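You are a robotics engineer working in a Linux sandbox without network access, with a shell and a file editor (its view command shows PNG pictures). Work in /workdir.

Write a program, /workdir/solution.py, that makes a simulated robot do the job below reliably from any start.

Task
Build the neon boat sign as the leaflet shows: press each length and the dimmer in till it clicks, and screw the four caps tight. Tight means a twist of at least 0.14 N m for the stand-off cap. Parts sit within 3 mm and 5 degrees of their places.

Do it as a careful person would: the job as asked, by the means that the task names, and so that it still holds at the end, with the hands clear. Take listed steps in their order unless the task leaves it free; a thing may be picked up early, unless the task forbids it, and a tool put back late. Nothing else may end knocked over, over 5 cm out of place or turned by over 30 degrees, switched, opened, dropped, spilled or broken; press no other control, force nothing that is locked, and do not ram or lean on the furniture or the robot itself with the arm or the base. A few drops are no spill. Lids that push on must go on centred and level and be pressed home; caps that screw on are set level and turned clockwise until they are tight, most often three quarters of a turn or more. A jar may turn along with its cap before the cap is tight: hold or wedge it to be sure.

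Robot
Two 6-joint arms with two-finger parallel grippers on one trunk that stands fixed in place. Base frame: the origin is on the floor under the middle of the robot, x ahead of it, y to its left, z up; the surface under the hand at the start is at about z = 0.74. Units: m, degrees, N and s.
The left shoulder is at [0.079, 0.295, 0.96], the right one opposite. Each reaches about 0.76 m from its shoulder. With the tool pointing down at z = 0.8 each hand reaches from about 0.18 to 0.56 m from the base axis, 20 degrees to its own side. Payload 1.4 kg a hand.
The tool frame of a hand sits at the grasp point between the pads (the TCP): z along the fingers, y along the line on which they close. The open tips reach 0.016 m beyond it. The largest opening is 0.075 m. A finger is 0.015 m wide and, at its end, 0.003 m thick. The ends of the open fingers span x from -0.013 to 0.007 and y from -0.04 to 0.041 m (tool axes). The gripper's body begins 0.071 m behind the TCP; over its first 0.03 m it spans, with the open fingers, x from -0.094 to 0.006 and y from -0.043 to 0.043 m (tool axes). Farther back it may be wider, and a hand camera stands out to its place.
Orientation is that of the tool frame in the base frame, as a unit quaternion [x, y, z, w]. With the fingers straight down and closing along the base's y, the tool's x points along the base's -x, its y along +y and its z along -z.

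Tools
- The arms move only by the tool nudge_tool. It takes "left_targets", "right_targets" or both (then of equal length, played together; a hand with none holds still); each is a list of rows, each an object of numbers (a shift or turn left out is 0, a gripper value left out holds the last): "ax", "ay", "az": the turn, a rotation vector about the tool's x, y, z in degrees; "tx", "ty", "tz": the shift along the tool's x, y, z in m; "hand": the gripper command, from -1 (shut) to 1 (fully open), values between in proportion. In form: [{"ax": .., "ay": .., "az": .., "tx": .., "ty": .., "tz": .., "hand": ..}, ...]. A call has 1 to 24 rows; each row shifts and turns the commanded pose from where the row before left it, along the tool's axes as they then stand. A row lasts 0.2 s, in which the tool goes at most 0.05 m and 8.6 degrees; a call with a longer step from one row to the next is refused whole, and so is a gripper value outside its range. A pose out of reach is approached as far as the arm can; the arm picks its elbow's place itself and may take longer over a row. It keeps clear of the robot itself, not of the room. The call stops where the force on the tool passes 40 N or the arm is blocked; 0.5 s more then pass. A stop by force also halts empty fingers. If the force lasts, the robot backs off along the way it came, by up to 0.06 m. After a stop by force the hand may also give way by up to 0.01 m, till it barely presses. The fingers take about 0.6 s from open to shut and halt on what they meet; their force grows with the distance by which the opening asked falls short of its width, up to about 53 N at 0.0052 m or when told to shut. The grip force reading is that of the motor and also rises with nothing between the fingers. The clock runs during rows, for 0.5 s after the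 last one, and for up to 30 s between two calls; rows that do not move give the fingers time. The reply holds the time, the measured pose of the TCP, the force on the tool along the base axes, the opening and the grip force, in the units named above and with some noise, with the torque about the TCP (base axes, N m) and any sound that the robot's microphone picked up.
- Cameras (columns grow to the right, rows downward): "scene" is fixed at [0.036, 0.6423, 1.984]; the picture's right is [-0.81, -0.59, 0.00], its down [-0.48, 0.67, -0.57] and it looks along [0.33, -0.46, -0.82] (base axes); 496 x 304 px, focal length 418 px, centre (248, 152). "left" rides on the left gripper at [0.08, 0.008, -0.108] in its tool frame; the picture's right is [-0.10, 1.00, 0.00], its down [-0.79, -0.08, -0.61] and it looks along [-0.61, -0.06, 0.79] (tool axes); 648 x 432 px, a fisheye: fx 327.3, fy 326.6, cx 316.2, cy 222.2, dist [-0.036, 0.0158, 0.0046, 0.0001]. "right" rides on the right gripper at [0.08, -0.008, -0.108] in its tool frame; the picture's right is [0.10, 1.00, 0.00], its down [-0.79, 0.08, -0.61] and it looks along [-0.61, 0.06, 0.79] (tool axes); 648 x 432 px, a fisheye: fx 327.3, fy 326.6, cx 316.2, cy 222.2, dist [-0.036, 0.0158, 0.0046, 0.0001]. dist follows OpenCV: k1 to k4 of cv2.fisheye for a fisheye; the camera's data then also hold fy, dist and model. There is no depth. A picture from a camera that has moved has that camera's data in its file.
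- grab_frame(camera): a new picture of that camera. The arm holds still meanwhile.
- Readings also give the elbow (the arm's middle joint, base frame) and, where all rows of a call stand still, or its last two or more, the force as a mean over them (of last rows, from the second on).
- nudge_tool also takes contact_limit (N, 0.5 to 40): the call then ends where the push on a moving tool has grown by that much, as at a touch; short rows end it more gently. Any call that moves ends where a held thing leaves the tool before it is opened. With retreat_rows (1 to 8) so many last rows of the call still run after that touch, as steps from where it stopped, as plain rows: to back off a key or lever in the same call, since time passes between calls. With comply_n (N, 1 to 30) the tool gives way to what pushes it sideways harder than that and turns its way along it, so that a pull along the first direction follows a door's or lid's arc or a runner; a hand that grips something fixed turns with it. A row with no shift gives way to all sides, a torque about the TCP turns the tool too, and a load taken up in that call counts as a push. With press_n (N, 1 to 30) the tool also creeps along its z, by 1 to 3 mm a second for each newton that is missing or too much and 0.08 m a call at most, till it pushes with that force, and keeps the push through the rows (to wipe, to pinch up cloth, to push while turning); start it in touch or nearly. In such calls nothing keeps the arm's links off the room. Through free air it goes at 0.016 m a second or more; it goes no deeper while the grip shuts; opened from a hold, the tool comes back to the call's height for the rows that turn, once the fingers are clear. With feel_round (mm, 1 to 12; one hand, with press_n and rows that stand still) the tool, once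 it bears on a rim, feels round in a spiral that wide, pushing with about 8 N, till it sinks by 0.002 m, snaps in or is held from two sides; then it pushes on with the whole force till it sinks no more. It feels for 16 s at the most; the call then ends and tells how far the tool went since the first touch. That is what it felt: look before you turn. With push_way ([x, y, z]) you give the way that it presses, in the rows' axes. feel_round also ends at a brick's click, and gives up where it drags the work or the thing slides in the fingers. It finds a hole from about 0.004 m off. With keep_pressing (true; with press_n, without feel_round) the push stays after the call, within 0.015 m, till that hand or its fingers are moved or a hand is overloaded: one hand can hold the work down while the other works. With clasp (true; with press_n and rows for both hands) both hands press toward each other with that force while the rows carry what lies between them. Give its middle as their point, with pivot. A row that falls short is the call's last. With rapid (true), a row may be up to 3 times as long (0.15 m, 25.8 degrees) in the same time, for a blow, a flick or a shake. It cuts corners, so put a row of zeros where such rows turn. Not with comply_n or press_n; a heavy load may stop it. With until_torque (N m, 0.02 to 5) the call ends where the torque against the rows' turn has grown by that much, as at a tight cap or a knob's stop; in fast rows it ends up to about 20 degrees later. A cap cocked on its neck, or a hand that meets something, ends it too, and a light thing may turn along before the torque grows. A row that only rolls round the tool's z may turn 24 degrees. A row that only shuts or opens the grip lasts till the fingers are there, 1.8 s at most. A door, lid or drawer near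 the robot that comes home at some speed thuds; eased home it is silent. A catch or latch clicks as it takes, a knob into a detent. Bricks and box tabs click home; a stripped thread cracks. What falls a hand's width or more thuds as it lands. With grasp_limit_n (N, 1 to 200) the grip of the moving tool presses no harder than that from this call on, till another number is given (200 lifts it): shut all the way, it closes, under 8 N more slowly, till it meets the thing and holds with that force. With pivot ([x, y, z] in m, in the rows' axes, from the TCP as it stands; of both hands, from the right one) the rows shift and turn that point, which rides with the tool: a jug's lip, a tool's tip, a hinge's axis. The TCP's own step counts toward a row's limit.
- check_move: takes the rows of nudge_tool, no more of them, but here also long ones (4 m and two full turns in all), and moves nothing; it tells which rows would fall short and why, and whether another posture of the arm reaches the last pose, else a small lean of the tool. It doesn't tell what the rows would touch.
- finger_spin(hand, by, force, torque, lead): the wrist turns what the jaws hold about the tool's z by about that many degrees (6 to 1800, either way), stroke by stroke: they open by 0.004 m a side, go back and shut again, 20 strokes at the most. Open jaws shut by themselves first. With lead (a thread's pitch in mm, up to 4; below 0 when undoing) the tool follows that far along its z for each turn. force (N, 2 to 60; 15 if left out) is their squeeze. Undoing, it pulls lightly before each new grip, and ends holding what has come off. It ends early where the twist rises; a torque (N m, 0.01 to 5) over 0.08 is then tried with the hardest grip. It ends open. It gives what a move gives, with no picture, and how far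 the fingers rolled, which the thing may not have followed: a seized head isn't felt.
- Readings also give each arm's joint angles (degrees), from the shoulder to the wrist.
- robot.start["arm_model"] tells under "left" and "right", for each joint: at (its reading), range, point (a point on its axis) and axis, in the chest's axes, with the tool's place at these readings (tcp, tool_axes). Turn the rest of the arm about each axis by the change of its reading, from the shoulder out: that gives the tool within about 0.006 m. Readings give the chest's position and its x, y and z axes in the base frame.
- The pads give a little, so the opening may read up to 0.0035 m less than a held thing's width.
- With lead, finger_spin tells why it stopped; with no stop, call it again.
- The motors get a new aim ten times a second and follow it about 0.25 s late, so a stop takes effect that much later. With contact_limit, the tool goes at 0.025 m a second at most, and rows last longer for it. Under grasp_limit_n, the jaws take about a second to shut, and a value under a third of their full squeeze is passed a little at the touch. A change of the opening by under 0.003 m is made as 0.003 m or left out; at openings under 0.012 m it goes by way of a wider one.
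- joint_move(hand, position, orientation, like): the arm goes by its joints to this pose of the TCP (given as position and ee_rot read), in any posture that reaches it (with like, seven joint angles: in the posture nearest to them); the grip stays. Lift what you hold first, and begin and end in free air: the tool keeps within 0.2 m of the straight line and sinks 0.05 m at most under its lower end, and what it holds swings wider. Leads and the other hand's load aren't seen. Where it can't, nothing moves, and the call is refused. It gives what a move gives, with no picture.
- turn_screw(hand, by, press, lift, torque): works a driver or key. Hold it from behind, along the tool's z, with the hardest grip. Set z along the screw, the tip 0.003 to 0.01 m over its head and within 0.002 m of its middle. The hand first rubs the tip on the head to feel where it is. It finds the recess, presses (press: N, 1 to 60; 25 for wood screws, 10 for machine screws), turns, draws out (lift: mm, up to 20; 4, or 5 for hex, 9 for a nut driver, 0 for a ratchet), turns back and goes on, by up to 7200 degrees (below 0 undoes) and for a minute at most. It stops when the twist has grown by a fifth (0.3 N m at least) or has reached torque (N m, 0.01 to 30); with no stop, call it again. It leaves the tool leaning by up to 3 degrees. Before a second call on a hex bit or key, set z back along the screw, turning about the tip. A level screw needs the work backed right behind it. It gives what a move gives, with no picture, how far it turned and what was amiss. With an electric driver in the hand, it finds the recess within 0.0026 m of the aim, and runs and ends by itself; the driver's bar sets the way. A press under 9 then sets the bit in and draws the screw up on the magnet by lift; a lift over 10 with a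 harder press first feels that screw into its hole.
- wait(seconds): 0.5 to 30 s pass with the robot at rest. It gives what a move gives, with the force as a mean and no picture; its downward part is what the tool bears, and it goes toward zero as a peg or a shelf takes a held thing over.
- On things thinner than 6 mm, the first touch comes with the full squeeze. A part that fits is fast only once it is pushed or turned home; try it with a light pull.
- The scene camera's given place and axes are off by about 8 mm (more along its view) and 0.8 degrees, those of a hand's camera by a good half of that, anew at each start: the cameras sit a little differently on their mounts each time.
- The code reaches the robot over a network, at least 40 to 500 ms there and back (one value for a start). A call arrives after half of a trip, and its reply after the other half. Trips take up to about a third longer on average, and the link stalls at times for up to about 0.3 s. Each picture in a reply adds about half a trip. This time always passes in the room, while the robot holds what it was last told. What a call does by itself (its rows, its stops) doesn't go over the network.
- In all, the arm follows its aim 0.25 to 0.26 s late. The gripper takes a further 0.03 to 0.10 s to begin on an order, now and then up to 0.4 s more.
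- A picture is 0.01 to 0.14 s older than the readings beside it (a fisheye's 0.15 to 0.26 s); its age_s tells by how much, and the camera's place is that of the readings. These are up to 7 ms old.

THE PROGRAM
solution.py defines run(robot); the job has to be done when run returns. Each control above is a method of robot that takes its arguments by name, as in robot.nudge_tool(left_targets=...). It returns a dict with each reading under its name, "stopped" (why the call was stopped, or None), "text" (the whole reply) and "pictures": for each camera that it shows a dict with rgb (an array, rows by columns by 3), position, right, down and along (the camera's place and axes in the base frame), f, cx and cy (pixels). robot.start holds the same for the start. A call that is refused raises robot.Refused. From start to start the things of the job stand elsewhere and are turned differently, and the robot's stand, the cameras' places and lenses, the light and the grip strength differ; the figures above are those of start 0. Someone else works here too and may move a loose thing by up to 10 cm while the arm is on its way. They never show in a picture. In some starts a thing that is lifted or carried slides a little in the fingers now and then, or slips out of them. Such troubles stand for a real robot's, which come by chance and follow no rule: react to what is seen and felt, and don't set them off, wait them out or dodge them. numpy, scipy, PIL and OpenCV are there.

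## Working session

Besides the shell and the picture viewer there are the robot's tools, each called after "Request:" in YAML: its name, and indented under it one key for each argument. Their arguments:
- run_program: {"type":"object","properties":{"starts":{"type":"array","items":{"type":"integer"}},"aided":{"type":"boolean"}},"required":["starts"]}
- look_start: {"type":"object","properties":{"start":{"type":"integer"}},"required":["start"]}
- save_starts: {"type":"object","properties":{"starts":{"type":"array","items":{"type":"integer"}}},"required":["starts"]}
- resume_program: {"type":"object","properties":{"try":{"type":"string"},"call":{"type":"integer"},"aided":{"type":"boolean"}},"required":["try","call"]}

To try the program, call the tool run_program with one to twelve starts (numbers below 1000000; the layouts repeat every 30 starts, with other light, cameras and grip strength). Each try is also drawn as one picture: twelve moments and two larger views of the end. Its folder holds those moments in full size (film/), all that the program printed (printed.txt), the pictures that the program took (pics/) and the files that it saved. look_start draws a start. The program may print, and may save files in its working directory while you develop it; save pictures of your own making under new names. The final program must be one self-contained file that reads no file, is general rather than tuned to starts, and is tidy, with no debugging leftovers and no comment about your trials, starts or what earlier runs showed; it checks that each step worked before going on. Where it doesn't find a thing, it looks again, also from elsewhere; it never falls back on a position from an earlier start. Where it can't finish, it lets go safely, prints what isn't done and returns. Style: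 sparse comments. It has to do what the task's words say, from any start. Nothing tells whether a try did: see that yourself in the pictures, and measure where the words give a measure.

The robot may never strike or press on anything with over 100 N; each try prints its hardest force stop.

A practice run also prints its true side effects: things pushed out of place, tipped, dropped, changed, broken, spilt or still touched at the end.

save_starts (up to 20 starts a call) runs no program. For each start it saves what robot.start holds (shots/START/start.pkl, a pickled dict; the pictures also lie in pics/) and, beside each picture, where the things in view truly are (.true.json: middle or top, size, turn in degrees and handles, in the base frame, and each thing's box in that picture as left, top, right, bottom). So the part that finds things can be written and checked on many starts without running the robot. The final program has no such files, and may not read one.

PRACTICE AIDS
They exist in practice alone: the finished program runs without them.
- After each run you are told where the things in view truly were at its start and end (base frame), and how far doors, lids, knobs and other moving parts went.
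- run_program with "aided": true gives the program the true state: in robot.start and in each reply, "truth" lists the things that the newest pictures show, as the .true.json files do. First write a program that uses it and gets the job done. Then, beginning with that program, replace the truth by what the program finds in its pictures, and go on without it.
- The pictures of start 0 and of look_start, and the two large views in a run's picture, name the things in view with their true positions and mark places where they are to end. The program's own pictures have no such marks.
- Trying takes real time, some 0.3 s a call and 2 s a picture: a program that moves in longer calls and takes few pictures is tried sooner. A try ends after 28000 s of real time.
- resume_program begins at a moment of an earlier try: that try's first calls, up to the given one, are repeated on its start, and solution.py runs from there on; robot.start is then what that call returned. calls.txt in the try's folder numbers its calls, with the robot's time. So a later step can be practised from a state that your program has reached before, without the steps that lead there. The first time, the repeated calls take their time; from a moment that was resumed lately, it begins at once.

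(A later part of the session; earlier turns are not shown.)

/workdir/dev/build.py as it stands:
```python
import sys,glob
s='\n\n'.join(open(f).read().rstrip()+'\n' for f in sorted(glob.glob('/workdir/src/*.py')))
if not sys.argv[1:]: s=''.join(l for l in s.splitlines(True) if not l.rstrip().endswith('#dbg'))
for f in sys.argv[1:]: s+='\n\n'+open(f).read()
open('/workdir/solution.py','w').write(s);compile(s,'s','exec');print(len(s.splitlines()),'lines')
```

View /workdir/runs/038_start103/film.png

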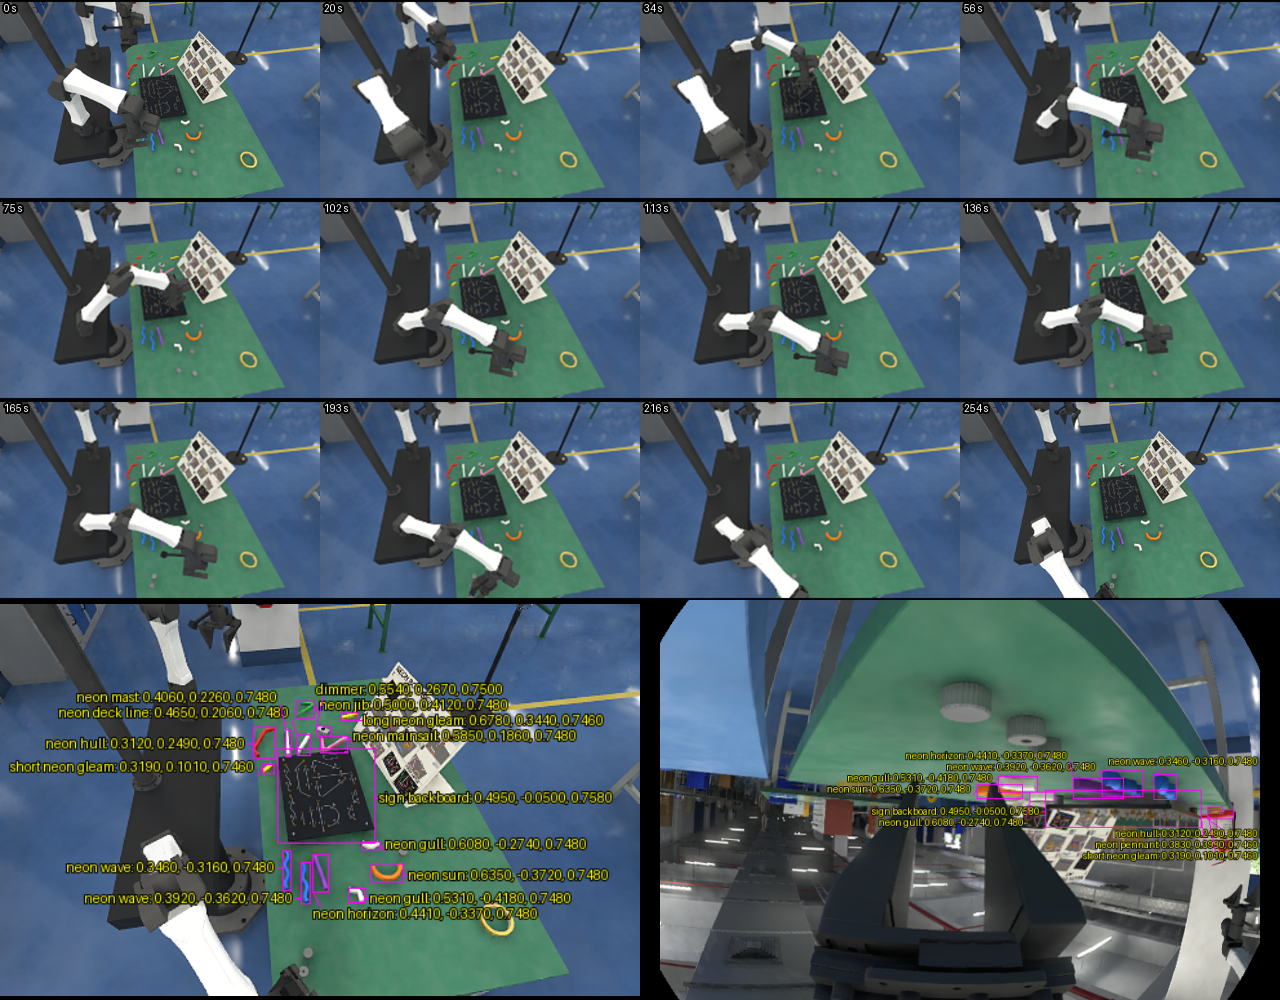

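```bash
cd /workdir; pkill -f no_restore; python3 dev/build.py; cmp solution.py tmp/solution_038.py && echo "final build in place"; python3 -c "import solution; print(callable(solution.run))"; grep -nE "open\(|pickle|truth|#dbg|log\(|imwrite|imread|np\.(load|save)" solution.py; sed -n 1,18p solution.py
```

```text
2622 lines
final build in place
True
"""Builds the neon boat sign with two arms, working from the hand cameras."""
import contextlib
import copy
import functools
import itertools
import re

import cv2
import numpy as np
from scipy.spatial.transform import Rotation

TABLE_Z = 0.74
BOARD_Z = 0.7665
UP = np.array([0.0, 0.0, 1.0])
DOWN = np.diag([-1.0, 1.0, -1.0])
SIDE = {'left': 1, 'right': -1}
```

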